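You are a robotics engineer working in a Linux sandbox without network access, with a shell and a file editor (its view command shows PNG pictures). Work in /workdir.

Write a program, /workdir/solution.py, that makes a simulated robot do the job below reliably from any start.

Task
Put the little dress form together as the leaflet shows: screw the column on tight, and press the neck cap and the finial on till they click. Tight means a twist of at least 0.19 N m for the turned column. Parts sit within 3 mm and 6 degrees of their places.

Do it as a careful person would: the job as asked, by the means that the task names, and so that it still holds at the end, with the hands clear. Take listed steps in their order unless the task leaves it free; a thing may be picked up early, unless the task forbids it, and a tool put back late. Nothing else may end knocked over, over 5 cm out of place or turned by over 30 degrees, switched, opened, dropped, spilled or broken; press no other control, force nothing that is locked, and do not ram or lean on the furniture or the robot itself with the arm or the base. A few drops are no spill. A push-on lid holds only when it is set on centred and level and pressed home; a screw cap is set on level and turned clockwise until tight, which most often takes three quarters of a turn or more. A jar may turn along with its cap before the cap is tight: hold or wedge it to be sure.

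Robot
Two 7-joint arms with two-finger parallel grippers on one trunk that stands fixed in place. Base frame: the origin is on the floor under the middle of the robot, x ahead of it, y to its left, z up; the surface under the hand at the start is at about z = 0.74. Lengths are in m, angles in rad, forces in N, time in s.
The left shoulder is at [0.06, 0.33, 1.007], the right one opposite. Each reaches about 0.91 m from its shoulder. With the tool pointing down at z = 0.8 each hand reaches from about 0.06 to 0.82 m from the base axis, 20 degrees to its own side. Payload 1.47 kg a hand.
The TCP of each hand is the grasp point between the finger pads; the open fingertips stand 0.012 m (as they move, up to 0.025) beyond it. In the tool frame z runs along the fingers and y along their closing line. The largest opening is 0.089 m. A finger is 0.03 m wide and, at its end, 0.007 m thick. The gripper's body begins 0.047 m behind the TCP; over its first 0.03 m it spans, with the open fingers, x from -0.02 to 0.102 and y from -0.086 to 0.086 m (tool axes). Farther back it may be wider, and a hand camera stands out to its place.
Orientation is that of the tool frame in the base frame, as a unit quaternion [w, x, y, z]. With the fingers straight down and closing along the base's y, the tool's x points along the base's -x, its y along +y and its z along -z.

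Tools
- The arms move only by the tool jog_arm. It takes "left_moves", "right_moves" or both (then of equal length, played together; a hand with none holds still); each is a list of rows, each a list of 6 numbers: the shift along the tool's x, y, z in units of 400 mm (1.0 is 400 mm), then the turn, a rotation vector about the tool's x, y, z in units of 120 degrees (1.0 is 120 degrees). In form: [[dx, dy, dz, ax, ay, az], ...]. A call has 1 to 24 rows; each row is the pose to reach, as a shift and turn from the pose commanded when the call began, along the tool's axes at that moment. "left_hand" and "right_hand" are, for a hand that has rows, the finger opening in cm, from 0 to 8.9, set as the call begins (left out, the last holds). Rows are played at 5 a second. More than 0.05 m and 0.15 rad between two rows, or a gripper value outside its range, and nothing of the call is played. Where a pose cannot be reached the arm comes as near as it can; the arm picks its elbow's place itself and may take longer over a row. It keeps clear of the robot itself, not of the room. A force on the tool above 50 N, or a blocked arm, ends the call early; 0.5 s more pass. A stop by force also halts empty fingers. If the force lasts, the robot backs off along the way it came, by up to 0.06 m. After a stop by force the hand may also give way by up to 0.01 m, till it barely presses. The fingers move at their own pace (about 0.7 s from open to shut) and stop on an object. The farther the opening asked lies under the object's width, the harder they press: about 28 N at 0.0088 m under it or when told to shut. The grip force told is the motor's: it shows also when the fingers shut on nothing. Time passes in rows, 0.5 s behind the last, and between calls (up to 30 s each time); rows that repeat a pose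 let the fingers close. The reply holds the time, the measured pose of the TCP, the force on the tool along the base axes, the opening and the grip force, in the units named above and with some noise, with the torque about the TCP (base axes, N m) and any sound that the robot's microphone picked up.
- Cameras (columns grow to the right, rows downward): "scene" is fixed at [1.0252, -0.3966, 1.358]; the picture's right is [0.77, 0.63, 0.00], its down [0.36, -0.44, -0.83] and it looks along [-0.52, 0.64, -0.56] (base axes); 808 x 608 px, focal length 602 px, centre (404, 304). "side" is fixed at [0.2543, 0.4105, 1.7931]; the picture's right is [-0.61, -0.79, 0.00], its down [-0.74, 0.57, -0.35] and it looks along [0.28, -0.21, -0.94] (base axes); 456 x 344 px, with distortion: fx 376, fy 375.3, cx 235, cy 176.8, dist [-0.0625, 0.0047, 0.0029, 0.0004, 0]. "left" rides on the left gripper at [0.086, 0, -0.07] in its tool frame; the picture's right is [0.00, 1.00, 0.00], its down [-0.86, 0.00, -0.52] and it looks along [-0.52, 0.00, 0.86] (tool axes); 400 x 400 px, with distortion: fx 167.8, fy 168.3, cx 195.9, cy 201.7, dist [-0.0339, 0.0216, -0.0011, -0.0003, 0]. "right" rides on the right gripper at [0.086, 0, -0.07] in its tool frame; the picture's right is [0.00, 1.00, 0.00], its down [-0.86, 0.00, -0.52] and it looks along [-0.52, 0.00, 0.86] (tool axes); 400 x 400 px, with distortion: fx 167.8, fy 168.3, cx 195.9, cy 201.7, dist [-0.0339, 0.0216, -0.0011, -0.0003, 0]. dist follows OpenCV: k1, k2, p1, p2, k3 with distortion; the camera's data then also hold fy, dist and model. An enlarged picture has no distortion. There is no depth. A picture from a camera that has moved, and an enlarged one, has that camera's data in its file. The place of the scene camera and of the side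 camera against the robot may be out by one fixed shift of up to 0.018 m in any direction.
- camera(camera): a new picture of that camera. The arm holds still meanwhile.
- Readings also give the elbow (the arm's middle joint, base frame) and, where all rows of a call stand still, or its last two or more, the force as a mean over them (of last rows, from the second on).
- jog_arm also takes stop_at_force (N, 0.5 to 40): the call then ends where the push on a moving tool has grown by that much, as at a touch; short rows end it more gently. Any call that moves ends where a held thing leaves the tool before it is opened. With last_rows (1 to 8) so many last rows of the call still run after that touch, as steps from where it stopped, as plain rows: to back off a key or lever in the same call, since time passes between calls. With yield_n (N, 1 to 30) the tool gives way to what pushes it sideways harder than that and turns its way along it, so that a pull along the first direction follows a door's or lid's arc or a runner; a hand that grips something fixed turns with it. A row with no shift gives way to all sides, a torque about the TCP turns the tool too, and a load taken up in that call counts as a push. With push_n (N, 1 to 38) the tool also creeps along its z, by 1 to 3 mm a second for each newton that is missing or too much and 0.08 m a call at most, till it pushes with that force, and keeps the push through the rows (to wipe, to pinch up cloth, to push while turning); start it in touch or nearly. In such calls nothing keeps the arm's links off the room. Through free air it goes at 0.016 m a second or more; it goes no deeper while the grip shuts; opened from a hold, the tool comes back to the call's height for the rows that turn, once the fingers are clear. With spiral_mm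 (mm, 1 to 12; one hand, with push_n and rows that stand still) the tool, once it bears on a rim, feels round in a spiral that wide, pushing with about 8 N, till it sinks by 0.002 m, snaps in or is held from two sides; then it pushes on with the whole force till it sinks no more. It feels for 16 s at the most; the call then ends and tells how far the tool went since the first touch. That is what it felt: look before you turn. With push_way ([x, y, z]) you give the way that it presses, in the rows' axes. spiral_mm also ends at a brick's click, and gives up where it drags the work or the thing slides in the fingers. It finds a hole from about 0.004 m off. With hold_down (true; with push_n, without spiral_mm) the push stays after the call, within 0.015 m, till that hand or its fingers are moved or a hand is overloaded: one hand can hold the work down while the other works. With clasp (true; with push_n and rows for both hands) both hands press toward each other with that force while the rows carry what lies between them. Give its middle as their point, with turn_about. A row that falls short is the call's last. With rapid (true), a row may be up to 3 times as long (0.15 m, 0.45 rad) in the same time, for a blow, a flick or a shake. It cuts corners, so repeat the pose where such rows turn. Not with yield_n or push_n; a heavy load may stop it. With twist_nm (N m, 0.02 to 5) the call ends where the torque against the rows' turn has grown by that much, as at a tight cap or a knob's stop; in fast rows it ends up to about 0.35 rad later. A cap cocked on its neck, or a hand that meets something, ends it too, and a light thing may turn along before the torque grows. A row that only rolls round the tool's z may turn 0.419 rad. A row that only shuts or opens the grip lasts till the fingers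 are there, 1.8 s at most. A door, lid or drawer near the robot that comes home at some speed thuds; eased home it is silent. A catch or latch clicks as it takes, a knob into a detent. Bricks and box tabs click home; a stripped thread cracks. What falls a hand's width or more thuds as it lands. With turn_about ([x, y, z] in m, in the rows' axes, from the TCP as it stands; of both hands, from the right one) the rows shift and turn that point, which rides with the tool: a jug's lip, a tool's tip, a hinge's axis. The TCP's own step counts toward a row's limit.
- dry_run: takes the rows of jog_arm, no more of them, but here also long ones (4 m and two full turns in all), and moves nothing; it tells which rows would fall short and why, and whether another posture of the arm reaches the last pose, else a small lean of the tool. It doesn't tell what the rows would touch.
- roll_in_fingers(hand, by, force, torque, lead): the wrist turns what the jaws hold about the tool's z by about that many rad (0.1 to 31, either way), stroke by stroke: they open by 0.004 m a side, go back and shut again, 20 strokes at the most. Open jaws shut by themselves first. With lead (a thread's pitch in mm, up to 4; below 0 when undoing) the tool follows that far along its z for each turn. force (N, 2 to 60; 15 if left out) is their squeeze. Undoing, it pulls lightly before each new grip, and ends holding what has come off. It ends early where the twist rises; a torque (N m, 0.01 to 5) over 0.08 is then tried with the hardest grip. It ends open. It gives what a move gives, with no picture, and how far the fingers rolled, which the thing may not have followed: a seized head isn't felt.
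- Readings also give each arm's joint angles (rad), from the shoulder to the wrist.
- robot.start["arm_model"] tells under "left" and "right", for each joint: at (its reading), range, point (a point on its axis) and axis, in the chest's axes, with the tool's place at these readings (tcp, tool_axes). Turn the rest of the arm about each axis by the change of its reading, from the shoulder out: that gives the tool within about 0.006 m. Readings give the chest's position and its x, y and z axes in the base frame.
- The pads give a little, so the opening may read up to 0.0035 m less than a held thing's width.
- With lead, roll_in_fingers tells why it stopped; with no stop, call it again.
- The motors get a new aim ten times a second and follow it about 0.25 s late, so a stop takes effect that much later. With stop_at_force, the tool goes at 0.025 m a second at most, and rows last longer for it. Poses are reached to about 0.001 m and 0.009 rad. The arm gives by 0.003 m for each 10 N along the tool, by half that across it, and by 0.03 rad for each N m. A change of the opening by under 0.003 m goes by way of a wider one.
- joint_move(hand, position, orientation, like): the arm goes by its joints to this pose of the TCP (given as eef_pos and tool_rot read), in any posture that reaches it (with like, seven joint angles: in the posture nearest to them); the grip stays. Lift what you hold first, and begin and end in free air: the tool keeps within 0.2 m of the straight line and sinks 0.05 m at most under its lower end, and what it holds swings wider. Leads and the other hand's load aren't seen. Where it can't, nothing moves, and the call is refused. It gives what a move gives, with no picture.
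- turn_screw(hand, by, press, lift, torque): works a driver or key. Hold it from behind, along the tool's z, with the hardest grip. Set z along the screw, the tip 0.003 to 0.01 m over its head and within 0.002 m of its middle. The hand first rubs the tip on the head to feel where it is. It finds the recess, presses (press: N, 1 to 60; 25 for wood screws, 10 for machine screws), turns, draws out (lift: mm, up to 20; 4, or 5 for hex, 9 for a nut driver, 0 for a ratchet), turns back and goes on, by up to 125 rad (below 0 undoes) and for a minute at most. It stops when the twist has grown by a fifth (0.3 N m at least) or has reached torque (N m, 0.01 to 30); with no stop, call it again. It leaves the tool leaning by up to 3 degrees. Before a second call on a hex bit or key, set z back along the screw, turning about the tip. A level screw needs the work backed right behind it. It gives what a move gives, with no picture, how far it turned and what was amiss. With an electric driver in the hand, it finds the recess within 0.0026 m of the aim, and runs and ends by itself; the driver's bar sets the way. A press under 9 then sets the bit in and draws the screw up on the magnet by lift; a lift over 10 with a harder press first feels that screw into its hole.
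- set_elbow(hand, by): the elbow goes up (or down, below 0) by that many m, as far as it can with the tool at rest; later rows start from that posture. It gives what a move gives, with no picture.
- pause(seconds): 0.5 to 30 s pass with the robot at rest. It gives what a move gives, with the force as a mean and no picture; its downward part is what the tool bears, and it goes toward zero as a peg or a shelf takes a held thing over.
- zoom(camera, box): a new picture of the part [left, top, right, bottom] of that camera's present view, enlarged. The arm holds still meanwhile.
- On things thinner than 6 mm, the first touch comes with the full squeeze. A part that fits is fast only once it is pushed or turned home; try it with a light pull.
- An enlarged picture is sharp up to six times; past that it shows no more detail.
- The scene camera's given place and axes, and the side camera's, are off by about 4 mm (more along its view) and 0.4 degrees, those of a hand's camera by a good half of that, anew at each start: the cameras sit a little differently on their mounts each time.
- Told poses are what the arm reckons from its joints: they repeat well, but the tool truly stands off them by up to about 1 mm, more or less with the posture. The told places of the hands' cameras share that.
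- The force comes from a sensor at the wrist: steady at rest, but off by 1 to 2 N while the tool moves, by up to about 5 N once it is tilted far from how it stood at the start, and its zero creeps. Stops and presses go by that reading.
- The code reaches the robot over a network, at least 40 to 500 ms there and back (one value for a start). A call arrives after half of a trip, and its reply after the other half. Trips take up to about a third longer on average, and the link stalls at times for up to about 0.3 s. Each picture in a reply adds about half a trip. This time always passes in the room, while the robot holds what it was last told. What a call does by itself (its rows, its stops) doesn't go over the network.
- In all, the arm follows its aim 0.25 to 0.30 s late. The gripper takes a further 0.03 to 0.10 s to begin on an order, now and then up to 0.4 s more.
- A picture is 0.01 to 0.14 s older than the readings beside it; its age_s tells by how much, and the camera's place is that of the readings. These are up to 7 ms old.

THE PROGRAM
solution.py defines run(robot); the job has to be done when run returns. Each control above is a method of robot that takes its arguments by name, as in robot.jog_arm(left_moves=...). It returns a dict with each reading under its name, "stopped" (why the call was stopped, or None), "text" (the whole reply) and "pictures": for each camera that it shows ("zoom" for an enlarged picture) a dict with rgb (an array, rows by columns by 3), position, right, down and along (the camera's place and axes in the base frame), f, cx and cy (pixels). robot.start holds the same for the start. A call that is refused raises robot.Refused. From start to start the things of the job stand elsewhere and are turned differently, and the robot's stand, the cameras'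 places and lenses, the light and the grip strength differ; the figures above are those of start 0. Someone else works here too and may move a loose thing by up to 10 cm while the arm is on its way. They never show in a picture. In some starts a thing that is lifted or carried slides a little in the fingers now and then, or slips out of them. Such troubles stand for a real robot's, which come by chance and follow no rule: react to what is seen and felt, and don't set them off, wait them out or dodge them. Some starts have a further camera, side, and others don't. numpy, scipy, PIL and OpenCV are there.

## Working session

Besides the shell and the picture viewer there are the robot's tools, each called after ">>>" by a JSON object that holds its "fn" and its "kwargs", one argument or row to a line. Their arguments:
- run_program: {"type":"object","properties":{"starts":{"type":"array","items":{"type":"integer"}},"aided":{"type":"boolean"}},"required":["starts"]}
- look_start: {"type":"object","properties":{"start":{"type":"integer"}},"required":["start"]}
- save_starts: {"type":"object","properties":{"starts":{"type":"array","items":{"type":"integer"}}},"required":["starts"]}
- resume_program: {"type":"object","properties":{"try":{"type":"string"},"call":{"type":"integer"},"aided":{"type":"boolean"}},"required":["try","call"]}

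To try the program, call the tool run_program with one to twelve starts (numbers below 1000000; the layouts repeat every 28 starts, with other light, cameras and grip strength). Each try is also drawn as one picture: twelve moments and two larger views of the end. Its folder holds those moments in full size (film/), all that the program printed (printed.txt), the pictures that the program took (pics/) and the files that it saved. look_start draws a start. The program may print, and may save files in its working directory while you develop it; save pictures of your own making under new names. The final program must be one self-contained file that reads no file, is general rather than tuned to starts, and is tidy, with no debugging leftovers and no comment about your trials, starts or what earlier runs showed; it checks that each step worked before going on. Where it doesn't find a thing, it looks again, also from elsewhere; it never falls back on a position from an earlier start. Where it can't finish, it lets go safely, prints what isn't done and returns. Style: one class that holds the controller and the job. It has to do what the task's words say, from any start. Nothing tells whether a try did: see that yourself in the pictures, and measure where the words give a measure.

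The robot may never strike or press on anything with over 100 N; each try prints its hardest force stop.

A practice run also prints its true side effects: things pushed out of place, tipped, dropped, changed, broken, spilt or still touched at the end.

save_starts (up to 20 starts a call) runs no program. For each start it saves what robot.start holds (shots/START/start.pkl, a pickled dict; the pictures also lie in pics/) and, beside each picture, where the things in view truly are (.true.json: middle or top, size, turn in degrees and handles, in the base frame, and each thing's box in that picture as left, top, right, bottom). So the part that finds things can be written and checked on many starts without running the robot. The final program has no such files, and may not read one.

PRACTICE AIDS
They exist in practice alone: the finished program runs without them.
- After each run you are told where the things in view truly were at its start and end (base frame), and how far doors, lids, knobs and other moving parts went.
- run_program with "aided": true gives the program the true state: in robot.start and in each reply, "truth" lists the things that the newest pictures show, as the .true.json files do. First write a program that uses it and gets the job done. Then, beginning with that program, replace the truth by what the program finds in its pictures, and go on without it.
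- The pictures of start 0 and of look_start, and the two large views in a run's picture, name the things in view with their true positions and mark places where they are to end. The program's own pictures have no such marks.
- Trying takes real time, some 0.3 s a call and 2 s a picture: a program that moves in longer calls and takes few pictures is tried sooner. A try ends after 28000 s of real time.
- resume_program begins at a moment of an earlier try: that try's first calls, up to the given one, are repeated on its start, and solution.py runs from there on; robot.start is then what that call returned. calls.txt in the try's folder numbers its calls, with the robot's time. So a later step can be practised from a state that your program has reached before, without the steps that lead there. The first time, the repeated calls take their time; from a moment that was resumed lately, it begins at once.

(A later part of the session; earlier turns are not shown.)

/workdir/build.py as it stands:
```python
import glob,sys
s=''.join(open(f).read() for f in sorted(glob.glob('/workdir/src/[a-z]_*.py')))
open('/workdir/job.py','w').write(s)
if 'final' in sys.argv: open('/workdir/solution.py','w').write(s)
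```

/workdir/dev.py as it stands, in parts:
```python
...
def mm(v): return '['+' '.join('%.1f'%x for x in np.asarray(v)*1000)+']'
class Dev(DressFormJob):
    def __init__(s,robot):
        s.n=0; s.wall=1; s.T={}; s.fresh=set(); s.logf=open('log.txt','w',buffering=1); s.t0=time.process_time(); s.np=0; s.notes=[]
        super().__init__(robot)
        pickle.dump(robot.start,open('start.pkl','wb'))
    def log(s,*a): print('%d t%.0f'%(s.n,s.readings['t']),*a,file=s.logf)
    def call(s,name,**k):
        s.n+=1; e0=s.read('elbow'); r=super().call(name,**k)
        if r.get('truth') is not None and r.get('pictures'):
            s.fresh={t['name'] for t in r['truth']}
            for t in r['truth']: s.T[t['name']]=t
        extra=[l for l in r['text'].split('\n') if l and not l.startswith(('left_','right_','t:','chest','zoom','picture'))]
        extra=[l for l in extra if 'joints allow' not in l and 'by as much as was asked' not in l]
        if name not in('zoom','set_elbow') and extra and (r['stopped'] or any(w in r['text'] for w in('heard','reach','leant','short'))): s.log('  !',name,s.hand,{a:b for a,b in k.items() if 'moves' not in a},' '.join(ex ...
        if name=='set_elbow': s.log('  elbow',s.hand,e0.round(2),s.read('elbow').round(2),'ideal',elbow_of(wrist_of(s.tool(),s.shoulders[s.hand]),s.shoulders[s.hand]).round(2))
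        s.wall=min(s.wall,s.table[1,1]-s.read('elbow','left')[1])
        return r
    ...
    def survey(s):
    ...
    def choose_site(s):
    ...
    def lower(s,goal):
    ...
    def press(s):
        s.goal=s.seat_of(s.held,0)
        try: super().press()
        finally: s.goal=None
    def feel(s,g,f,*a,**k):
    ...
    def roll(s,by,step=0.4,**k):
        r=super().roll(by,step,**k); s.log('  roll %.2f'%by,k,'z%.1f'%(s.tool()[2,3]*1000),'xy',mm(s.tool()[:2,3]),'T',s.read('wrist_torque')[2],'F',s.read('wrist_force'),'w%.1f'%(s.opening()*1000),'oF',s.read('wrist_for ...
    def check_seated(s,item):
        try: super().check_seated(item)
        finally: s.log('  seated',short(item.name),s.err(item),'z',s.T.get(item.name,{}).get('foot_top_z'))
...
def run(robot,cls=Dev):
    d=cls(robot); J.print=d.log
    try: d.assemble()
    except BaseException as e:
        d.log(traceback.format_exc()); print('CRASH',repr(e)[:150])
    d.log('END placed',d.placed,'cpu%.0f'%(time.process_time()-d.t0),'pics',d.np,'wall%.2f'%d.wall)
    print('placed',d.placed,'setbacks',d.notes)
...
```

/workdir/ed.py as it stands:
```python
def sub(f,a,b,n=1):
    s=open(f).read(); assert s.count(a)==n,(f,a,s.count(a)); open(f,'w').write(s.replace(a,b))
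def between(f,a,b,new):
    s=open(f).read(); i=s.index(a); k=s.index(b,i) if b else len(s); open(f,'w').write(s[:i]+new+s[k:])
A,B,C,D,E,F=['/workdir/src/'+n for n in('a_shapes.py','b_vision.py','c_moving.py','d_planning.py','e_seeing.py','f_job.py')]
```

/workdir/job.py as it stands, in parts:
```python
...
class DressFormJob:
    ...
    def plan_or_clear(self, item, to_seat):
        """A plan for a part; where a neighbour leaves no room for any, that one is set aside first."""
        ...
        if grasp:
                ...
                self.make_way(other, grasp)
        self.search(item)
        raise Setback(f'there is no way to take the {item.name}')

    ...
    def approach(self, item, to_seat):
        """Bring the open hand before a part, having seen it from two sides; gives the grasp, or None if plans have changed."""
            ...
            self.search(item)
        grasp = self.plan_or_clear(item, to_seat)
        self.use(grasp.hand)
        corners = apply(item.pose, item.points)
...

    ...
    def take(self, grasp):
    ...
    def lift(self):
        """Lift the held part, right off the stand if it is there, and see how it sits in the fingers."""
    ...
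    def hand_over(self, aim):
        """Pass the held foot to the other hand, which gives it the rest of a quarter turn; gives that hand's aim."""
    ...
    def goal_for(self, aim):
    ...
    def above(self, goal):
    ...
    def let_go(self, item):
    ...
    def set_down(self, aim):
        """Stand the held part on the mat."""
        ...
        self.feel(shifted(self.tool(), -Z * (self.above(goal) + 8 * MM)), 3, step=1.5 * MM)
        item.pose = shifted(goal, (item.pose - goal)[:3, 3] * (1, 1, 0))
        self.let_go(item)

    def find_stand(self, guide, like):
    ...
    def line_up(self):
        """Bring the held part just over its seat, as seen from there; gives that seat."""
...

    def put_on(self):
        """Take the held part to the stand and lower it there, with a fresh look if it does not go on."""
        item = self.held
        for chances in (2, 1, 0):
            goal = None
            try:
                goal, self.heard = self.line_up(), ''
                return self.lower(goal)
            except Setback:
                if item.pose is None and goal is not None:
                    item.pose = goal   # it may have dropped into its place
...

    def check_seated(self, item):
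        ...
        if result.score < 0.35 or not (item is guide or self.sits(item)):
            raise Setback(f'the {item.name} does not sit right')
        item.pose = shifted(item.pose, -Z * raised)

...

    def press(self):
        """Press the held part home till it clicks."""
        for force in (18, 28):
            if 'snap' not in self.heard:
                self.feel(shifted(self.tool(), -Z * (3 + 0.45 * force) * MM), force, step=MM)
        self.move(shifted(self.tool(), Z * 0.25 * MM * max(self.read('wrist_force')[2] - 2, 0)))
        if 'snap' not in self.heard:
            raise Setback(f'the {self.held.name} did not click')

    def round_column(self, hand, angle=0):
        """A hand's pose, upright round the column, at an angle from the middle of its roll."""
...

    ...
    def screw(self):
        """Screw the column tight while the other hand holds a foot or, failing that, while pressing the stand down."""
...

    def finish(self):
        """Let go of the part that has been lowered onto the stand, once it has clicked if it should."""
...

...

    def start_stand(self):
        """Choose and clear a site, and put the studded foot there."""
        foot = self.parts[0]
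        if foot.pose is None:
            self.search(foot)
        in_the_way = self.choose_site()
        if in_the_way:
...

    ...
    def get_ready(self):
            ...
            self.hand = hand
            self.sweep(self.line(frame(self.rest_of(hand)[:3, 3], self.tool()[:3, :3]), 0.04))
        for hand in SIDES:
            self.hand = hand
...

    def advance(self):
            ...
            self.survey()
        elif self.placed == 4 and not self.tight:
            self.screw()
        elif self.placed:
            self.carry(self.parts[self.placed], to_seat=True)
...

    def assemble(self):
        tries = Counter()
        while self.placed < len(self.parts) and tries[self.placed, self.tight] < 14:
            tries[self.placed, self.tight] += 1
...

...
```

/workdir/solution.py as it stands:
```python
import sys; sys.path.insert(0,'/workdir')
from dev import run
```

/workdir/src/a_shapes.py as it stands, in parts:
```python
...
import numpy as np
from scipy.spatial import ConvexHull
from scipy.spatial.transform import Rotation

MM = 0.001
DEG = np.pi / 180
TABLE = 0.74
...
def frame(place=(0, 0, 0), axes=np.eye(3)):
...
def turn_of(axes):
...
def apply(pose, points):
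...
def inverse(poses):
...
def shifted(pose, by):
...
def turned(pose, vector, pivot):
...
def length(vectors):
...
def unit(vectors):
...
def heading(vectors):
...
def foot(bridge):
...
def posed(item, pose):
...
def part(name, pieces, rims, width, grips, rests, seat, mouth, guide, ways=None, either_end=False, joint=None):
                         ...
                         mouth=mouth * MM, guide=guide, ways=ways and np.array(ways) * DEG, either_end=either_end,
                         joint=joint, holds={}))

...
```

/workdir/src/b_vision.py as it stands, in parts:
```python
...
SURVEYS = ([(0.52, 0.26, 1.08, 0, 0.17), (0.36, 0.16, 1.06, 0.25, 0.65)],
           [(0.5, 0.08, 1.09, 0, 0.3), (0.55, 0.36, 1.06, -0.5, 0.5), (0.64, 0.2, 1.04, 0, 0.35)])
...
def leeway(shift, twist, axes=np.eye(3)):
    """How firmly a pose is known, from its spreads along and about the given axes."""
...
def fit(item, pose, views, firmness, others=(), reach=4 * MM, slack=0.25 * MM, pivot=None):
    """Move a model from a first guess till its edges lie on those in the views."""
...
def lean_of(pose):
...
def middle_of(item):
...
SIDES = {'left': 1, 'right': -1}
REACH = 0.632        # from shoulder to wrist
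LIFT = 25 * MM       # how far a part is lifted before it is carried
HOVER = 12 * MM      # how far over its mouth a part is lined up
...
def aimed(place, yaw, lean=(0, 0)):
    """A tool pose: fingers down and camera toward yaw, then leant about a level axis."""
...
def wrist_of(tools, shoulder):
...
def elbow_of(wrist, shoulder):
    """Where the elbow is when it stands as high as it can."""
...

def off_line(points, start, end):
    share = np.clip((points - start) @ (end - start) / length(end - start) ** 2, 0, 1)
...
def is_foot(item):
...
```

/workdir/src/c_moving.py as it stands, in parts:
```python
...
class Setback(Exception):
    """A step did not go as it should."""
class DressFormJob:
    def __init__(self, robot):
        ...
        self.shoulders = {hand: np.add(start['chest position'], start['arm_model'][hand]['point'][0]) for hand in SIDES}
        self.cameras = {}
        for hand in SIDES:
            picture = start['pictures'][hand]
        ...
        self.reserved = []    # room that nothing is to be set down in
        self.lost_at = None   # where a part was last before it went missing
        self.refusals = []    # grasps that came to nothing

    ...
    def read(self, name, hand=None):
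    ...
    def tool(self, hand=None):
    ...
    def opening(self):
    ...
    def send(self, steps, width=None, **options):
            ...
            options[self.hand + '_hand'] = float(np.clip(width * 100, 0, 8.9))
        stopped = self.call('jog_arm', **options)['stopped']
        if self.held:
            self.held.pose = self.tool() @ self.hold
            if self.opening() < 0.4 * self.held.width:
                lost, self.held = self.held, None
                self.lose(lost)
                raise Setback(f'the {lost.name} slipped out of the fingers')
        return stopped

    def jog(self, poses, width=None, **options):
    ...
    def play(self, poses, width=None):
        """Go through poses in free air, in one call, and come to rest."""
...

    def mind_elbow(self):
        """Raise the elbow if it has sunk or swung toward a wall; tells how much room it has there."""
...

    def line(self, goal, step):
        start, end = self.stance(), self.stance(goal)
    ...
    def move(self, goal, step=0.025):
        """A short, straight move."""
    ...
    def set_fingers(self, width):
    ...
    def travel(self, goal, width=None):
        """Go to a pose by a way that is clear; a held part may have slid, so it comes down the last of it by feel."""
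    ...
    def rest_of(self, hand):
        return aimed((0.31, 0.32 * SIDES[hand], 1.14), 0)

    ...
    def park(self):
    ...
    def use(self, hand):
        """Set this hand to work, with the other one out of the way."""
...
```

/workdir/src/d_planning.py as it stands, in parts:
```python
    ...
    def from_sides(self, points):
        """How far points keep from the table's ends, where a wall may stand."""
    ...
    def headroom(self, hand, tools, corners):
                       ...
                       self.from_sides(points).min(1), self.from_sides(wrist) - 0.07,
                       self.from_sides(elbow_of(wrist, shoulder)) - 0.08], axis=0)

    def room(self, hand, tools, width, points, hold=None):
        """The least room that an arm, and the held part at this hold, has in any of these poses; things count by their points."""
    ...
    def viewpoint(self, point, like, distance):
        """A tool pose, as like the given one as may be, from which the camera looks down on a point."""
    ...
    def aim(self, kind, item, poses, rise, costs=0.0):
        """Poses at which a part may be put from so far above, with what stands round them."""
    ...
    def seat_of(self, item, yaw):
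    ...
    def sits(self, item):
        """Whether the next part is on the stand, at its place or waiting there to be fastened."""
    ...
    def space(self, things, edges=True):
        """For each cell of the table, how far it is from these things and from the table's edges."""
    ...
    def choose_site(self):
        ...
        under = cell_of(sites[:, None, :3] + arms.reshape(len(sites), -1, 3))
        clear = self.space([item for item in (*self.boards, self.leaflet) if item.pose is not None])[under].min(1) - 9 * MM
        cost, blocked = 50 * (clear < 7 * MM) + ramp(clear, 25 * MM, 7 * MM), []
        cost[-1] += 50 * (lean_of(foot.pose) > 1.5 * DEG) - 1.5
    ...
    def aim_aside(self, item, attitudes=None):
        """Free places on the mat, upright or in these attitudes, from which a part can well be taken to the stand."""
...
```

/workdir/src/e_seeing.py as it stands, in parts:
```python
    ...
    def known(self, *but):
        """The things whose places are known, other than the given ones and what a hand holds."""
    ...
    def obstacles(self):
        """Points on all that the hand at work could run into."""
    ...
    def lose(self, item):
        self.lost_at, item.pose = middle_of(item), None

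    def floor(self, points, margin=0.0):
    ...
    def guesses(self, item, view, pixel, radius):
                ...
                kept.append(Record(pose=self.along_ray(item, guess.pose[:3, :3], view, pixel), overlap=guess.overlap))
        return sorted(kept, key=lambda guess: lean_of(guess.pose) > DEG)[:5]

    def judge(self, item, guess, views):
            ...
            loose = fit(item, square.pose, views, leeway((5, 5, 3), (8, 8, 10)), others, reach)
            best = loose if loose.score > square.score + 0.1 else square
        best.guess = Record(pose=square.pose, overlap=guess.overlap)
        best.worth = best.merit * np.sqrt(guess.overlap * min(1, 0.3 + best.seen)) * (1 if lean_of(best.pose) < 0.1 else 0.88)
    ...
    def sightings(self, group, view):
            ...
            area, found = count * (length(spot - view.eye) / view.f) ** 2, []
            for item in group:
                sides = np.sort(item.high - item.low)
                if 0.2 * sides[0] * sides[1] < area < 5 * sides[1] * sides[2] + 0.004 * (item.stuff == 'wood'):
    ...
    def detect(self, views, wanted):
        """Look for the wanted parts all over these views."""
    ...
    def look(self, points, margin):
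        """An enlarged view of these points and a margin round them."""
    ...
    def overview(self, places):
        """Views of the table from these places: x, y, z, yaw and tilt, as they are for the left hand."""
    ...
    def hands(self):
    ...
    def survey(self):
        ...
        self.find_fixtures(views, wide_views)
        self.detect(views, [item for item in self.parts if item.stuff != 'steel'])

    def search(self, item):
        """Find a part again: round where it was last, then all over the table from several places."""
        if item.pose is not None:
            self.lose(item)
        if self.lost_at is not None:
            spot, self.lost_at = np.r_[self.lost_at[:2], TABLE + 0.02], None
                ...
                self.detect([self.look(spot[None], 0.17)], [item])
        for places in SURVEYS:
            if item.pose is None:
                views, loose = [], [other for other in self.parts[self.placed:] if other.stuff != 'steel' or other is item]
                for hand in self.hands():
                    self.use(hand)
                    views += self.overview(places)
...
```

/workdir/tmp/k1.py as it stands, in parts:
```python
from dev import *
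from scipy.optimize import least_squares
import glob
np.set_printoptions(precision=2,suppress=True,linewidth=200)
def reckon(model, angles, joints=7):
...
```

View /workdir/tmp/v.png

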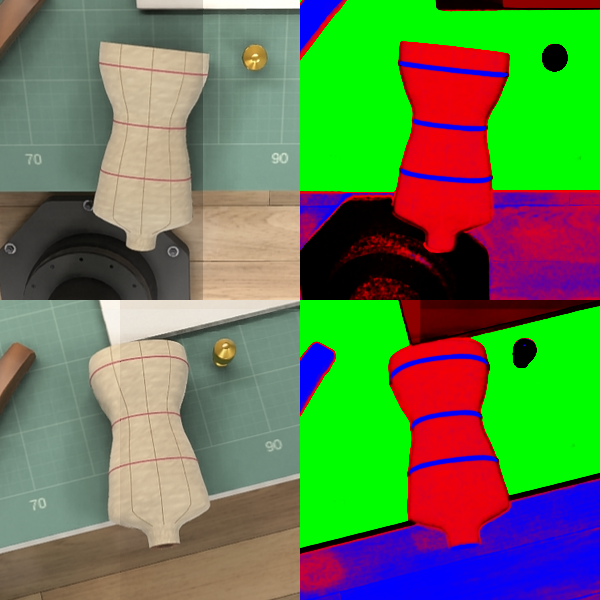

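```bash
cd /workdir && cat > tmp/e31.py <<'E'
from ed import *
sub(A,"from scipy.spatial import ConvexHull\n","from scipy.optimize import least_squares\nfrom scipy.spatial import ConvexHull\n")
sub(A,"joint=joint, holds={}))","joint=joint, holds={}, last_seen=None))")
sub(B,"def off_line(",'''def reckon(arm, angles):
    """Where an arm's model puts the tool at these joint angles."""
    pose = frame()
    for angle, at, point, axis in zip(angles, arm['at'], arm['point'], arm['axis']):
        pose = pose @ turned(frame(), np.multiply(axis, angle - at), np.array(point))
    return pose @ frame(arm['tcp'], np.transpose(arm['tool_axes']))


def plain_posture(arm, tool, near):
    """The joint angles for a tool pose at which the upper arm is not rolled, and so the elbow is up."""
    def miss(angles):
        change = inverse(tool) @ reckon(arm, angles)
        return np.r_[change[:3, 3], 0.3 * turn_of(change), angles[2]]

    facing = heading(tool[:3, 3] - arm['point'][0]) * arm['axis'][0][2]
    return least_squares(miss, np.r_[facing, 0, 0, near[3:]]).x


def off_line(''')
sub(C,"""        self.cameras = {}
""","""        self.arms, self.cameras = start['arm_model'], {}
""")
sub(C,"""        self.lost_at = None   # where a part was last before it went missing
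""","""        self.missing = []     # parts to be looked for before the work goes on
""")
between(C,"    def mind_elbow(self):","    def line(self",'''    def plain_way(self, goal):
        """The plain posture for a pose, and the tool's poses as the joints go there from where they are."""
        arm, angles = self.arms[self.hand], self.read('joint angles')
        chest = self.tool() @ inverse(reckon(arm, angles))
        posture = plain_posture(arm, inverse(chest) @ goal, angles)
        return posture, [chest @ reckon(arm, step) for step in np.linspace(angles, posture, 7)]

    def go_by_joints(self, goal, posture):
        self.call('joint_move', hand=self.hand, position=goal[:3, 3].tolist(), like=posture.tolist(),
                  orientation=np.roll(Rotation.from_matrix(goal[:3, :3]).as_quat(), 1).tolist())
        self.mind_load()

    def mind_elbow(self):
        """Bring the elbow back up if it has swung aside and there is room for that; tells its room from the walls."""
        if abs(self.read('joint angles')[2]) > 0.25:
            posture, way = self.plain_way(self.tool())
            if self.room(self.hand, way, self.opening(), self.obstacles(), self.hold if self.held else None) > 15 * MM:
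                self.go_by_joints(self.tool(), posture)
        return self.from_sides(self.read('elbow')) - ELBOW

    def sweep(self, poses, width=None):
        """Go a long way, in stretches so short that the elbow cannot stray into a wall."""
        while poses:
            stretch = min(1.5 * self.mind_elbow(), 0.35)
            wrists = wrist_of(np.array([self.tool(), *poses]), self.shoulders[self.hand])
            count = np.clip(np.searchsorted(length(np.diff(wrists, axis=0)).cumsum(), stretch), 2, 20)
            self.play(poses[:count], width)
            poses, width = poses[count:], None

''')
sub(C,"""        stopped = self.call('jog_arm', **options)['stopped']
        if self.held:
""","""        stopped = self.call('jog_arm', **options)['stopped']
        self.mind_load()
        return stopped

    def mind_load(self):
        if self.held:
""")
sub(C,"""                raise Setback(f'the {lost.name} slipped out of the fingers')
        return stopped
""","""                raise Setback(f'the {lost.name} slipped out of the fingers')
""")
sub(C,"aimed((0.31, 0.32 * SIDES[hand], 1.14), 0)","aimed((0.34, 0.31 * SIDES[hand], 1.13), 0)")
sub(B,"LIFT = 25 * MM ","ELBOW = 0.11         # how far the arm stands out round its elbow\nLIFT = 25 * MM ")
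sub(D,"self.from_sides(elbow_of(wrist, shoulder)) - 0.08]","self.from_sides(elbow_of(wrist, shoulder)) - ELBOW]")
sub(F,"""            self.sweep(self.line(frame(self.rest_of(hand)[:3, 3], self.tool()[:3, :3]), 0.04))
""","""            goal = frame(self.rest_of(hand)[:3, 3], self.tool()[:3, :3])
            with suppress(Setback):
                self.go_by_joints(goal, self.plain_way(goal)[0])
""")
# seeing
sub(E,"""        self.lost_at, item.pose = middle_of(item), None
""","""        item.last_seen, item.pose = middle_of(item), None
        self.missing.append(item)
""")
sub(E,"""        return sorted(kept, key=lambda guess: lean_of(guess.pose) > DEG)[:5]
""","""        upright, leaning = ([guess for guess in kept if (lean_of(guess.pose) > DEG) == leans] for leans in (False, True))
        return upright[:3] + leaning[:3]
""")
sub(E,"""            best = loose if loose.score > square.score + 0.1 else square
""","""            loose.pose = shifted(loose.pose, Z * max(0, TABLE - apply(loose.pose, item.points)[:, 2].min()))
            best = loose if loose.score > square.score + 0.1 else square
""")
sub(E,"""            for item in group:
                sides""","""            in_reach = min(length((spot - shoulder)[:2]) for shoulder in self.shoulders.values()) < 0.86
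            for item in group if in_reach else ():
                sides""")
sub(E,"""        self.detect(views, [item for item in self.parts if item.stuff != 'steel'])
""","""        self.detect(views, [item for item in self.parts if item.stuff != 'steel'])
        self.missing = [item for item in self.parts if item.pose is None]
""")
between(E,"    def search(self, item):","        for places in SURVEYS:",'''    def look_toward(self, point, distance, margin):
        """A view of a point from above and a little to the robot's side."""
        out = unit((point - self.shoulders[self.hand]) * (1, 1, 0))
        self.travel(self.viewpoint(point - 0.3 * distance * out, aimed(point, heading(out)), distance))
        return self.look(point[None], margin)

    def find_on_stand(self, item):
        """See whether the next part has dropped onto its guide, perhaps askew."""
        view = self.look_toward(apply(self.seat_of(item, 0), item.centre), 0.12 + 1.5 * item.radius, 0.03 + item.radius)
        yaws = heading(self.parts[0].pose[:3, 0]) + np.arange(0, 1 if item.ways is None else 180 if is_foot(item) else 360, 10) * DEG
        rises = (0, 20 * MM) if is_foot(item) else (3 * MM * bool(item.joint),)
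        best = max((fit(item, shifted(self.seat_of(item, yaw), Z * rise), [view], leeway((1.5, 1.5, 2), (1, 1, 5)), self.known())
                    for yaw, rise in product(yaws, rises)), key=lambda result: result.merit)
        if best.merit > 0.5:
            item.pose = best.pose

    def search(self, item):
        """Find a part again: on the stand, round where it was last, then all over the table from several places."""
        spot, item.last_seen = item.last_seen, None
        if spot is not None:
            with suppress(Setback):
                if self.placed and item is self.parts[self.placed] and length(spot[:2] - self.site[:2, 3]) < 0.04:
                    self.find_on_stand(item)
            with suppress(Setback):
                if item.pose is None:
                    self.detect([self.look_toward(np.r_[spot[:2], TABLE + 0.02], 0.26, 0.17)], [item])
''')
sub(F,"""        self.search(item)
        raise Setback(f'there is no way""","""        self.lose(item)
        raise Setback(f'there is no way""")
sub(F,"""        if item.pose is None:
            self.search(item)
        grasp = self.plan_or_clear(item, to_seat)
        self.use""","""        grasp = self.plan_or_clear(item, to_seat)
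        self.use""")
sub(F,"""        item.pose = shifted(goal, (item.pose - goal)[:3, 3] * (1, 1, 0))
        self.let_go(item)
""","""        if self.above(goal) > 7 * MM:
            self.move(shifted(self.tool(), Z * LIFT))
            self.reserved.append(posed(item, goal))
            raise Setback(f'something lies where the {item.name} was to stand')
        item.pose = shifted(goal, (item.pose - goal)[:3, 3] * (1, 1, 0))
        self.let_go(item)
""")
between(F,"    def put_on(self):","    def check_seated(",'''    def put_on(self):
        """Take the held part to the stand and lower it there, with a fresh look if it does not go on."""
        for chances in (2, 1, 0):
            try:
                return self.lower(self.line_up())
            except Setback:
                if not (self.held and chances):
                    raise

''')
sub(F,"""            raise Setback(f'the {item.name} does not sit right')""","""            self.lose(item)
            raise Setback(f'the {item.name} does not sit right')""")
between(F,"    def press(self):","    def round_column(",'''    def press(self):
        """Press the held part home; tells whether it has clicked."""
        for force in (18, 28):
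            if 'snap' not in self.heard:
                self.feel(shifted(self.tool(), -Z * (3 + 0.45 * force) * MM), force, step=MM)
        self.move(shifted(self.tool(), Z * 0.25 * MM * max(self.read('wrist_force')[2] - 2, 0)))
        return 'snap' in self.heard

''')
between(F,"    def finish(self):","    def start_stand(",'''    def finish(self, again=False):
        """Let go of the part that has been lowered onto the stand, once it has clicked if it should.

        One that sits right and has twice been pressed in full is home, though no click was heard.
        """
        item, seat = self.held, self.seat_of(self.held, heading(self.held.pose[:3, 0]))
        home = item.joint != 'snap' or self.press() or again
        self.held, item.pose = None, shifted(seat, Z * self.above(seat) * (item.joint == 'thread'))
        if not home:
            self.lose(item)
            raise Setback(f'the {item.name} did not click')
        self.placed += bool(item.joint)
        self.let_go(item)
        if not item.joint:
            self.check_seated(item)
            self.placed += 1

    # ------------------------------------------------------------ the whole

    def carry(self, item, to_seat):
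        """Take a part one stage on: to its seat, or to a place on the mat."""
        if self.sits(item) and item.joint != 'snap':
            self.placed += 1
            return
        grasp = self.approach(item, to_seat)
        if not grasp:
            return
        sitting = self.sits(item)
        self.take(grasp)
        if sitting:
            return self.finish(again=True)
        self.heard = ''
        self.lift()
        if grasp.aim.kind != 'seat':
            self.set_down(self.hand_over(grasp.aim) if grasp.aim.kind == 'air' else grasp.aim)
        elif item.guide is None:
            self.set_down(grasp.aim)
            self.check_seated(item)
            self.placed += 1
        else:
            self.put_on()
            self.finish()

''')
sub(F,"""        if foot.pose is None:
            self.search(foot)
""","")
sub(F,"""        elif self.placed == 4 and not self.tight:
            self.screw()
""","""        elif self.missing:
            item = self.missing.pop()
            if item.pose is None:
                self.search(item)
        elif self.placed == 4 and not self.tight:
            self.screw()
        elif self.parts[self.placed].pose is None:
            self.search(self.parts[self.placed])
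""")
sub(F,"tries[self.placed, self.tight] < 14","tries[self.placed, self.tight] < 24")
E
python tmp/e31.py && python build.py && python tmp/d1.py && grep -n "reserved" src/*.py
```

```text
{'name': 'linen torso', 'centre': [0.5, -0.221, 0.769], 'size': [0.077, 0.059, 0.15], 'yaw': -97.0, 'tilt': 87, 'foot_top_z': [0.734, 0.803]}
runs/022_start8/s017_overview.pkl [790 784] [339.14406622 558.46105098]
  blob [482. 401.] 0.003
  blob [338. 523.] 0.0074
      0.65 e[-2.5 -2.4 46.0] t0.2/87 y-80.0 sc0.20 merit0.24 worth0.20
      0.63 e[-2.5 -1.0 45.9] t0.1/87 y-82.1 sc0.13 merit0.15 worth0.12
      0.63 e[10.6 -2.8 45.8] t0.1/87 y77.0 sc0.15 merit0.18 worth0.14
      0.72 e[-1.2 2.2 0.2] t87.1/87 y0.4 sc0.68 merit0.79 worth0.59
      0.72 e[-1.3 2.1 1.7] t88.5/87 y0.5 sc0.56 merit0.65 worth0.48
      0.65 e[20.8 -0.2 1.4] t89.0/87 y0.2 sc0.18 merit0.21 worth0.15
runs/022_start8/s023_overview.pkl [790 784] [422.6935133  528.30561177]
  blob [408. 463.] 0.0131
      0.67 e[-27.0 10.0 45.6] t0.1/87 y-80.6 sc0.15 merit0.19 worth0.15
      0.66 e[-26.4 9.1 46.2] t0.2/87 y-68.3 sc0.16 merit0.19 worth0.16
      0.66 e[-26.8 9.5 45.7] t0.1/87 y-78.8 sc0.14 merit0.17 worth0.14
      0.74 e[0.1 0.7 1.3] t89.0/87 y0.6 sc0.56 merit0.67 worth0.51
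      0.73 e[-0.0 0.6 0.3] t87.0/87 y0.5 sc0.64 merit0.77 worth0.58
      0.7 e[26.0 -2.4 0.7] t91.0/87 y0.2 sc0.22 merit0.25 worth0.18
  blob [ 20. 464.] 0.0089
runs/022_start8/s035_overview.pkl [790 784] [1024.66973385  561.04177568]
runs/022_start8/s042_overview.pkl [790 784] [934.11786177 671.1250143 ]
src/c_moving.py:29:        self.reserved = []    # room that nothing is to be set down in
src/d_planning.py:237:        clear = self.space([*others, *self.reserved, *(foot for foot in stand if foot.name != item.name)]) - own
src/f_job.py:29:        for other in () if self.reserved else self.neighbours(item):
src/f_job.py:39:        self.reserved = [posed(make_hand(grasp.item.width + SLACK), grasp.tool)]
src/f_job.py:43:            self.reserved = []
src/f_job.py:148:            self.reserved.append(posed(item, goal))
```

```bash
cd /workdir && cat > tmp/e32.py <<'E'
from ed import *
sub(F,"self.reserved.append(posed(item, goal))","self.cluttered.append(posed(item, goal))")
sub(C,"""        self.missing = [] ""","""        self.cluttered = []   # places where a part could not be set down
        self.missing = [] """)
sub(D,"""        clear = self.space([*others, *self.reserved, *(foot for foot in stand if foot.name != item.name)]) - own
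""","""        clear = self.space(others + self.reserved + self.cluttered + [foot for foot in stand if foot.name != item.name]) - own
""")
sub(D,"""        clear = self.space([item for item in (*self.boards, self.leaflet) if item.pose is not None])[under].min(1) - 9 * MM
""","""        fixed = [item for item in (*self.boards, self.leaflet, *self.cluttered) if item.pose is not None]
        clear = self.space(fixed)[under].min(1) - 9 * MM
""")
sub('dev.py',"s.n+=1; e0=s.read('elbow'); r=super().call(name,**k)","s.n+=1; e0=s.read('elbow'); q0=s.read('joint angles'); t0=s.readings['t']; r=super().call(name,**k)")
between('dev.py',"        if name=='set_elbow'","        s.wall=","""        if name=='joint_move': s.log('  joints',s.hand,q0.round(2),s.read('joint angles').round(2),'like',np.round(k['like'],2)[:3],'elbow',e0.round(2),s.read('elbow').round(2),'miss',mm(s.read('eef_pos')-k['position']),'dt%.1f'%(s.readings['t']-t0))
        s.j3=max(s.j3,abs(s.read('joint angles')[2])) if s.n>4 else 0
""")
sub('dev.py',"s.n=0; s.wall=1;","s.n=0; s.j3=0; s.wall=1;")
sub('dev.py',"'wall%.2f'%d.wall)","'wall%.2f'%d.wall,'j3 %.2f'%d.j3)")
sub('dev.py',"        s.wall=min(s.wall,s.table[1,1]-s.read('elbow','left')[1])","        if s.n>2: s.wall=min(s.wall,s.table[1,1]-s.read('elbow','left')[1])")
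sub('dev.py',"        try: super().press()","        try: return super().press()")
sub('dev.py',"and extra and (r['stopped']","and extra and name!='joint_move' and 'stops so far' not in extra[0] and (r['stopped']")
sub('dev.py',"name!='joint_move' and ","")
E
python tmp/e32.py && python build.py && cat > exp3.py <<'E'
from dev import *
def run(robot):
    j=Dev(robot); J.print=j.log
    try:
        j.get_ready(); j.survey(); j.choose_site(); pole=j.parts[4]
        g=j.approach(pole,False) or j.approach(pole,False)
        j.take(g); j.lift(); j.move(shifted(j.tool(),Z*0.01))
        a=j.aim_aside(j.parts[0]); spots=a.poses[::12,:3,3]; spot=spots[np.argmin(a.costs[::12]+9*(spots[:,1]*SIDES[j.hand]<-0.15))]
        if SIDES[j.hand]*spot[1]<-0.15: spot=j.goal_for(j.aim_aside(pole))[:3,3]
        j.travel(frame(spot+Z*0.03,pole.pose[:3,:3])@inverse(j.hold))
        j.move(turned(j.tool(),unit(np.cross(Z,spot-j.shoulders[j.hand]))*-0.35,spot+Z*0.03))
        j.held=None; j.lose(pole); j.set_fingers(0.08); j.call('pause',seconds=3)
        j.look_toward(np.r_[spot[:2],TABLE+0.02],0.26,0.17); j.log(j.T[pole.name])
        for h in j.hands():
            j.use(h); j.overview(SURVEYS[0])
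        c=np.array(j.T[pole.name]['centre']); j.use('left' if c[1]>0 else 'right')
        for yaw in (0,1.2):
            j.travel(j.viewpoint(c,aimed(c,yaw),0.13),0.024); j.look(c[None],0.08)
        j.park()
    except BaseException as e: j.log(traceback.format_exc()); print('CRASH',repr(e)[:150])
    j.log('END wall%.2f j3 %.2f'%(j.wall,j.j3))
E
printf "import sys; sys.path.insert(0,'/workdir')\nfrom exp3 import run\n" > solution.py
```

```text
(no output)
```

>>> {"fn": "run_program", "kwargs": {
  "starts": [0,10,7,13,2,9],
  "aided": true
}}

```text
start 0: the program ran to its end; ended at 153 s after 105 calls; force stops 0; side effects: none; picture: runs/023_start0/film.png
truly, at the start (base frame, m): studded foot middle [0.681, 0.013, 0.761], turned 43.0 degrees; cross foot middle [0.438, 0.033, 0.751], turned -139.0 degrees; brass rosette middle [0.65, 0.372, 0.751], turned -21.0 degrees; steel pole middle [0.609, 0.341, 0.794], turned -92.0 degrees; brass sleeve middle [0.473, 0.124, 0.751], turned 74.0 degrees; linen torso middle [0.596, -0.116, 0.823], turned 106.0 degrees; turned column middle [0.487, 0.436, 0.766], turned 79.0 degrees; neck cap middle [0.717, -0.109, 0.75], turned -139.0 degrees; brass finial middle [0.526, 0.024, 0.755], turned 125.0 degrees; torso board middle [0.538, -0.186, 0.75], turned -106.0 degrees; stand parts board middle [0.544, 0.277, 0.755], turned -92.0 degrees
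truly, at the end (base frame, m): studded foot middle [0.681, 0.013, 0.761], turned 43.0 degrees; cross foot middle [0.438, 0.033, 0.751], turned -139.0 degrees; brass rosette middle [0.649, 0.373, 0.751], turned -23.0 degrees; steel pole middle [0.519, 0.535, 0.745], turned -67.0 degrees; brass sleeve middle [0.473, 0.124, 0.751], turned 74.0 degrees; linen torso middle [0.596, -0.116, 0.823], turned 106.0 degrees; turned column middle [0.487, 0.436, 0.766], turned 79.0 degrees; neck cap middle [0.717, -0.109, 0.75], turned -139.0 degrees; brass finial middle [0.526, 0.024, 0.755], turned 125.0 degrees; stand parts board middle [0.544, 0.278, 0.755], turned -92.0 degrees; leaflet middle [0.826, 0.338, 0.873], turned -78.0 degrees
CRASH IndexError('list index out of range')

start 10: the program ran to its end; ended at 162 s after 95 calls; force stops 0; side effects: none; picture: runs/023_start10/film.png
truly, at the start (base frame, m): studded foot middle [0.519, -0.05, 0.761], turned -9.0 degrees; cross foot middle [0.723, -0.191, 0.751], turned -179.0 degrees; brass rosette middle [0.466, -0.151, 0.744], turned 88.0 degrees; steel pole middle [0.595, 0.223, 0.794], turned -62.0 degrees; brass sleeve middle [0.754, 0.116, 0.751], turned -4.0 degrees; linen torso middle [0.657, -0.277, 0.823], turned -142.0 degrees; turned column middle [0.452, 0.064, 0.753], turned -61.0 degrees; neck cap middle [0.482, -0.224, 0.75], turned 151.0 degrees; brass finial middle [0.519, -0.291, 0.755], turned 60.0 degrees; stand parts board middle [0.571, 0.136, 0.755], turned -62.0 degrees; torso board middle [0.621, -0.338, 0.75], turned -89.0 degrees
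truly, at the end (base frame, m): studded foot middle [0.519, -0.05, 0.761], turned -9.0 degrees; cross foot middle [0.723, -0.191, 0.751], turned -179.0 degrees; brass rosette middle [0.466, -0.151, 0.744], turned 88.0 degrees; steel pole middle [0.499, 0.389, 0.745], turned -86.0 degrees; brass sleeve middle [0.754, 0.116, 0.751], turned -4.0 degrees; linen torso middle [0.657, -0.277, 0.823], turned -142.0 degrees; turned column middle [0.452, 0.064, 0.753], turned -61.0 degrees; neck cap middle [0.482, -0.224, 0.75], turned 151.0 degrees; brass finial middle [0.519, -0.291, 0.755], turned 60.0 degrees; stand parts board middle [0.571, 0.136, 0.755], turned -62.0 degrees
CRASH IndexError('list index out of range')

start 7: the program ran to its end; ended at 173 s after 112 calls; force stops 0; side effects: none; picture: runs/023_start7/film.png
truly, at the start (base frame, m): studded foot middle [0.734, 0.031, 0.761], turned -9.0 degrees; cross foot middle [0.513, 0.373, 0.751], turned 38.0 degrees; brass rosette middle [0.659, -0.049, 0.744], turned -63.0 degrees; steel pole middle [0.674, 0.333, 0.794], turned -88.0 degrees; brass sleeve middle [0.459, 0.15, 0.751], turned 82.0 degrees; linen torso middle [0.503, 0.08, 0.815], turned -158.0 degrees; turned column middle [0.598, 0.252, 0.774], turned 89.0 degrees; neck cap middle [0.603, 0.008, 0.75], turned -19.0 degrees; brass finial middle [0.603, -0.166, 0.763], turned -39.0 degrees; stand parts board middle [0.615, 0.265, 0.755], turned -88.0 degrees; torso board middle [0.612, -0.19, 0.75], turned -101.0 degrees
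truly, at the end (base frame, m): studded foot middle [0.734, 0.031, 0.761], turned -9.0 degrees; cross foot middle [0.513, 0.373, 0.751], turned 38.0 degrees; brass rosette middle [0.659, -0.049, 0.744], turned -63.0 degrees; steel pole middle [0.575, 0.515, 0.745], turned -68.0 degrees; brass sleeve middle [0.459, 0.15, 0.751], turned 82.0 degrees; linen torso middle [0.503, 0.08, 0.815], turned -158.0 degrees; turned column middle [0.598, 0.252, 0.774], turned 89.0 degrees; neck cap middle [0.603, 0.008, 0.75], turned -19.0 degrees; brass finial middle [0.603, -0.166, 0.763], turned -39.0 degrees; stand parts board middle [0.615, 0.265, 0.755], turned -88.0 degrees; leaflet middle [0.921, 0.372, 0.873], turned -98.0 degrees
CRASH IndexError('list index out of range')

start 13: the program ran to its end; ended at 167 s after 105 calls; force stops 0; side effects: none; picture: runs/023_start13/film.png
truly, at the start (base frame, m): studded foot middle [0.546, 0.113, 0.761], turned -48.0 degrees; cross foot middle [0.7, 0.417, 0.751], turned -89.0 degrees; brass rosette middle [0.724, 0.147, 0.744], turned 142.0 degrees; steel pole middle [0.633, 0.387, 0.794], turned -90.0 degrees; brass sleeve middle [0.663, 0.054, 0.751], turned -73.0 degrees; linen torso middle [0.661, -0.088, 0.823], turned 92.0 degrees; turned column middle [0.479, 0.451, 0.766], turned -1.0 degrees; neck cap middle [0.755, -0.08, 0.75], turned 5.0 degrees; brass finial middle [0.603, -0.148, 0.763], turned 80.0 degrees; stand parts board middle [0.57, 0.321, 0.755], turned -90.0 degrees; leaflet middle [0.92, 0.403, 0.873], turned -107.0 degrees; torso board middle [0.626, -0.154, 0.75], turned -92.0 degrees
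truly, at the end (base frame, m): studded foot middle [0.546, 0.113, 0.761], turned -48.0 degrees; cross foot middle [0.7, 0.417, 0.751], turned -89.0 degrees; brass rosette middle [0.724, 0.147, 0.744], turned 142.0 degrees; steel pole middle [0.528, 0.552, 0.745], turned -65.0 degrees; brass sleeve middle [0.663, 0.054, 0.751], turned -73.0 degrees; linen torso middle [0.661, -0.088, 0.823], turned 92.0 degrees; turned column middle [0.479, 0.451, 0.766], turned -1.0 degrees; neck cap middle [0.755, -0.08, 0.75], turned 5.0 degrees; brass finial middle [0.603, -0.148, 0.763], turned 80.0 degrees; stand parts board middle [0.57, 0.321, 0.755], turned -90.0 degrees
CRASH IndexError('list index out of range')

start 2: the program ran to its end; ended at 137 s after 95 calls; force stops 0; side effects: none; picture: runs/023_start2/film.png
truly, at the start (base frame, m): studded foot middle [0.481, -0.235, 0.761], turned -100.0 degrees; cross foot middle [0.507, 0.195, 0.759], turned -110.0 degrees; brass rosette middle [0.609, -0.09, 0.744], turned -138.0 degrees; steel pole middle [0.671, 0.163, 0.794], turned -121.0 degrees; brass sleeve middle [0.751, -0.022, 0.751], turned -35.0 degrees; linen torso middle [0.742, -0.186, 0.815], turned -106.0 degrees; turned column middle [0.497, -0.087, 0.766], turned -85.0 degrees; neck cap middle [0.576, -0.276, 0.758], turned 98.0 degrees; brass finial middle [0.749, -0.372, 0.755], turned 136.0 degrees; torso board middle [0.606, -0.338, 0.75], turned -92.0 degrees; stand parts board middle [0.584, 0.137, 0.755], turned -121.0 degrees
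truly, at the end (base frame, m): studded foot middle [0.481, -0.235, 0.761], turned -100.0 degrees; cross foot middle [0.507, 0.195, 0.759], turned -110.0 degrees; brass rosette middle [0.609, -0.09, 0.744], turned -138.0 degrees; steel pole middle [0.607, 0.369, 0.745], turned -90.0 degrees; brass sleeve middle [0.751, -0.022, 0.751], turned -35.0 degrees; linen torso middle [0.742, -0.186, 0.815], turned -106.0 degrees; turned column middle [0.497, -0.087, 0.766], turned -85.0 degrees; neck cap middle [0.576, -0.276, 0.758], turned 98.0 degrees; brass finial middle [0.749, -0.372, 0.755], turned 136.0 degrees; stand parts board middle [0.585, 0.137, 0.755], turned -121.0 degrees; leaflet middle [0.916, 0.23, 0.873], turned -81.0 degrees
CRASH IndexError('list index out of range')

start 9: the program ran to its end; ended at 145 s after 104 calls; force stops 0; side effects: none; picture: runs/023_start9/film.png
truly, at the start (base frame, m): studded foot middle [0.569, -0.149, 0.761], turned 10.0 degrees; cross foot middle [0.429, 0.135, 0.756], turned 58.0 degrees; brass rosette middle [0.5, 0.013, 0.744], turned -104.0 degrees; steel pole middle [0.622, 0.231, 0.794], turned -90.0 degrees; brass sleeve middle [0.633, 0.017, 0.751], turned -50.0 degrees; linen torso middle [0.698, -0.047, 0.815], turned 4.0 degrees; turned column middle [0.675, 0.314, 0.766], turned 155.0 degrees; neck cap middle [0.61, -0.088, 0.75], turned -82.0 degrees; brass finial middle [0.516, -0.257, 0.763], turned 180.0 degrees; stand parts board middle [0.56, 0.165, 0.755], turned -90.0 degrees; torso board middle [0.531, -0.318, 0.75], turned -121.0 degrees; leaflet middle [0.868, 0.242, 0.873], turned -87.0 degrees
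truly, at the end (base frame, m): studded foot middle [0.569, -0.149, 0.761], turned 10.0 degrees; cross foot middle [0.429, 0.135, 0.756], turned 58.0 degrees; brass rosette middle [0.5, 0.013, 0.744], turned -104.0 degrees; steel pole middle [0.498, 0.396, 0.745], turned -79.0 degrees; brass sleeve middle [0.633, 0.017, 0.751], turned -50.0 degrees; linen torso middle [0.698, -0.047, 0.815], turned 4.0 degrees; turned column middle [0.675, 0.314, 0.766], turned 155.0 degrees; neck cap middle [0.61, -0.088, 0.75], turned -82.0 degrees; brass finial middle [0.516, -0.257, 0.763], turned 180.0 degrees; stand parts board middle [0.56, 0.165, 0.755], turned -90.0 degrees; torso board middle [0.531, -0.318, 0.75], turned -121.0 degrees
CRASH IndexError('list index out of range')
```

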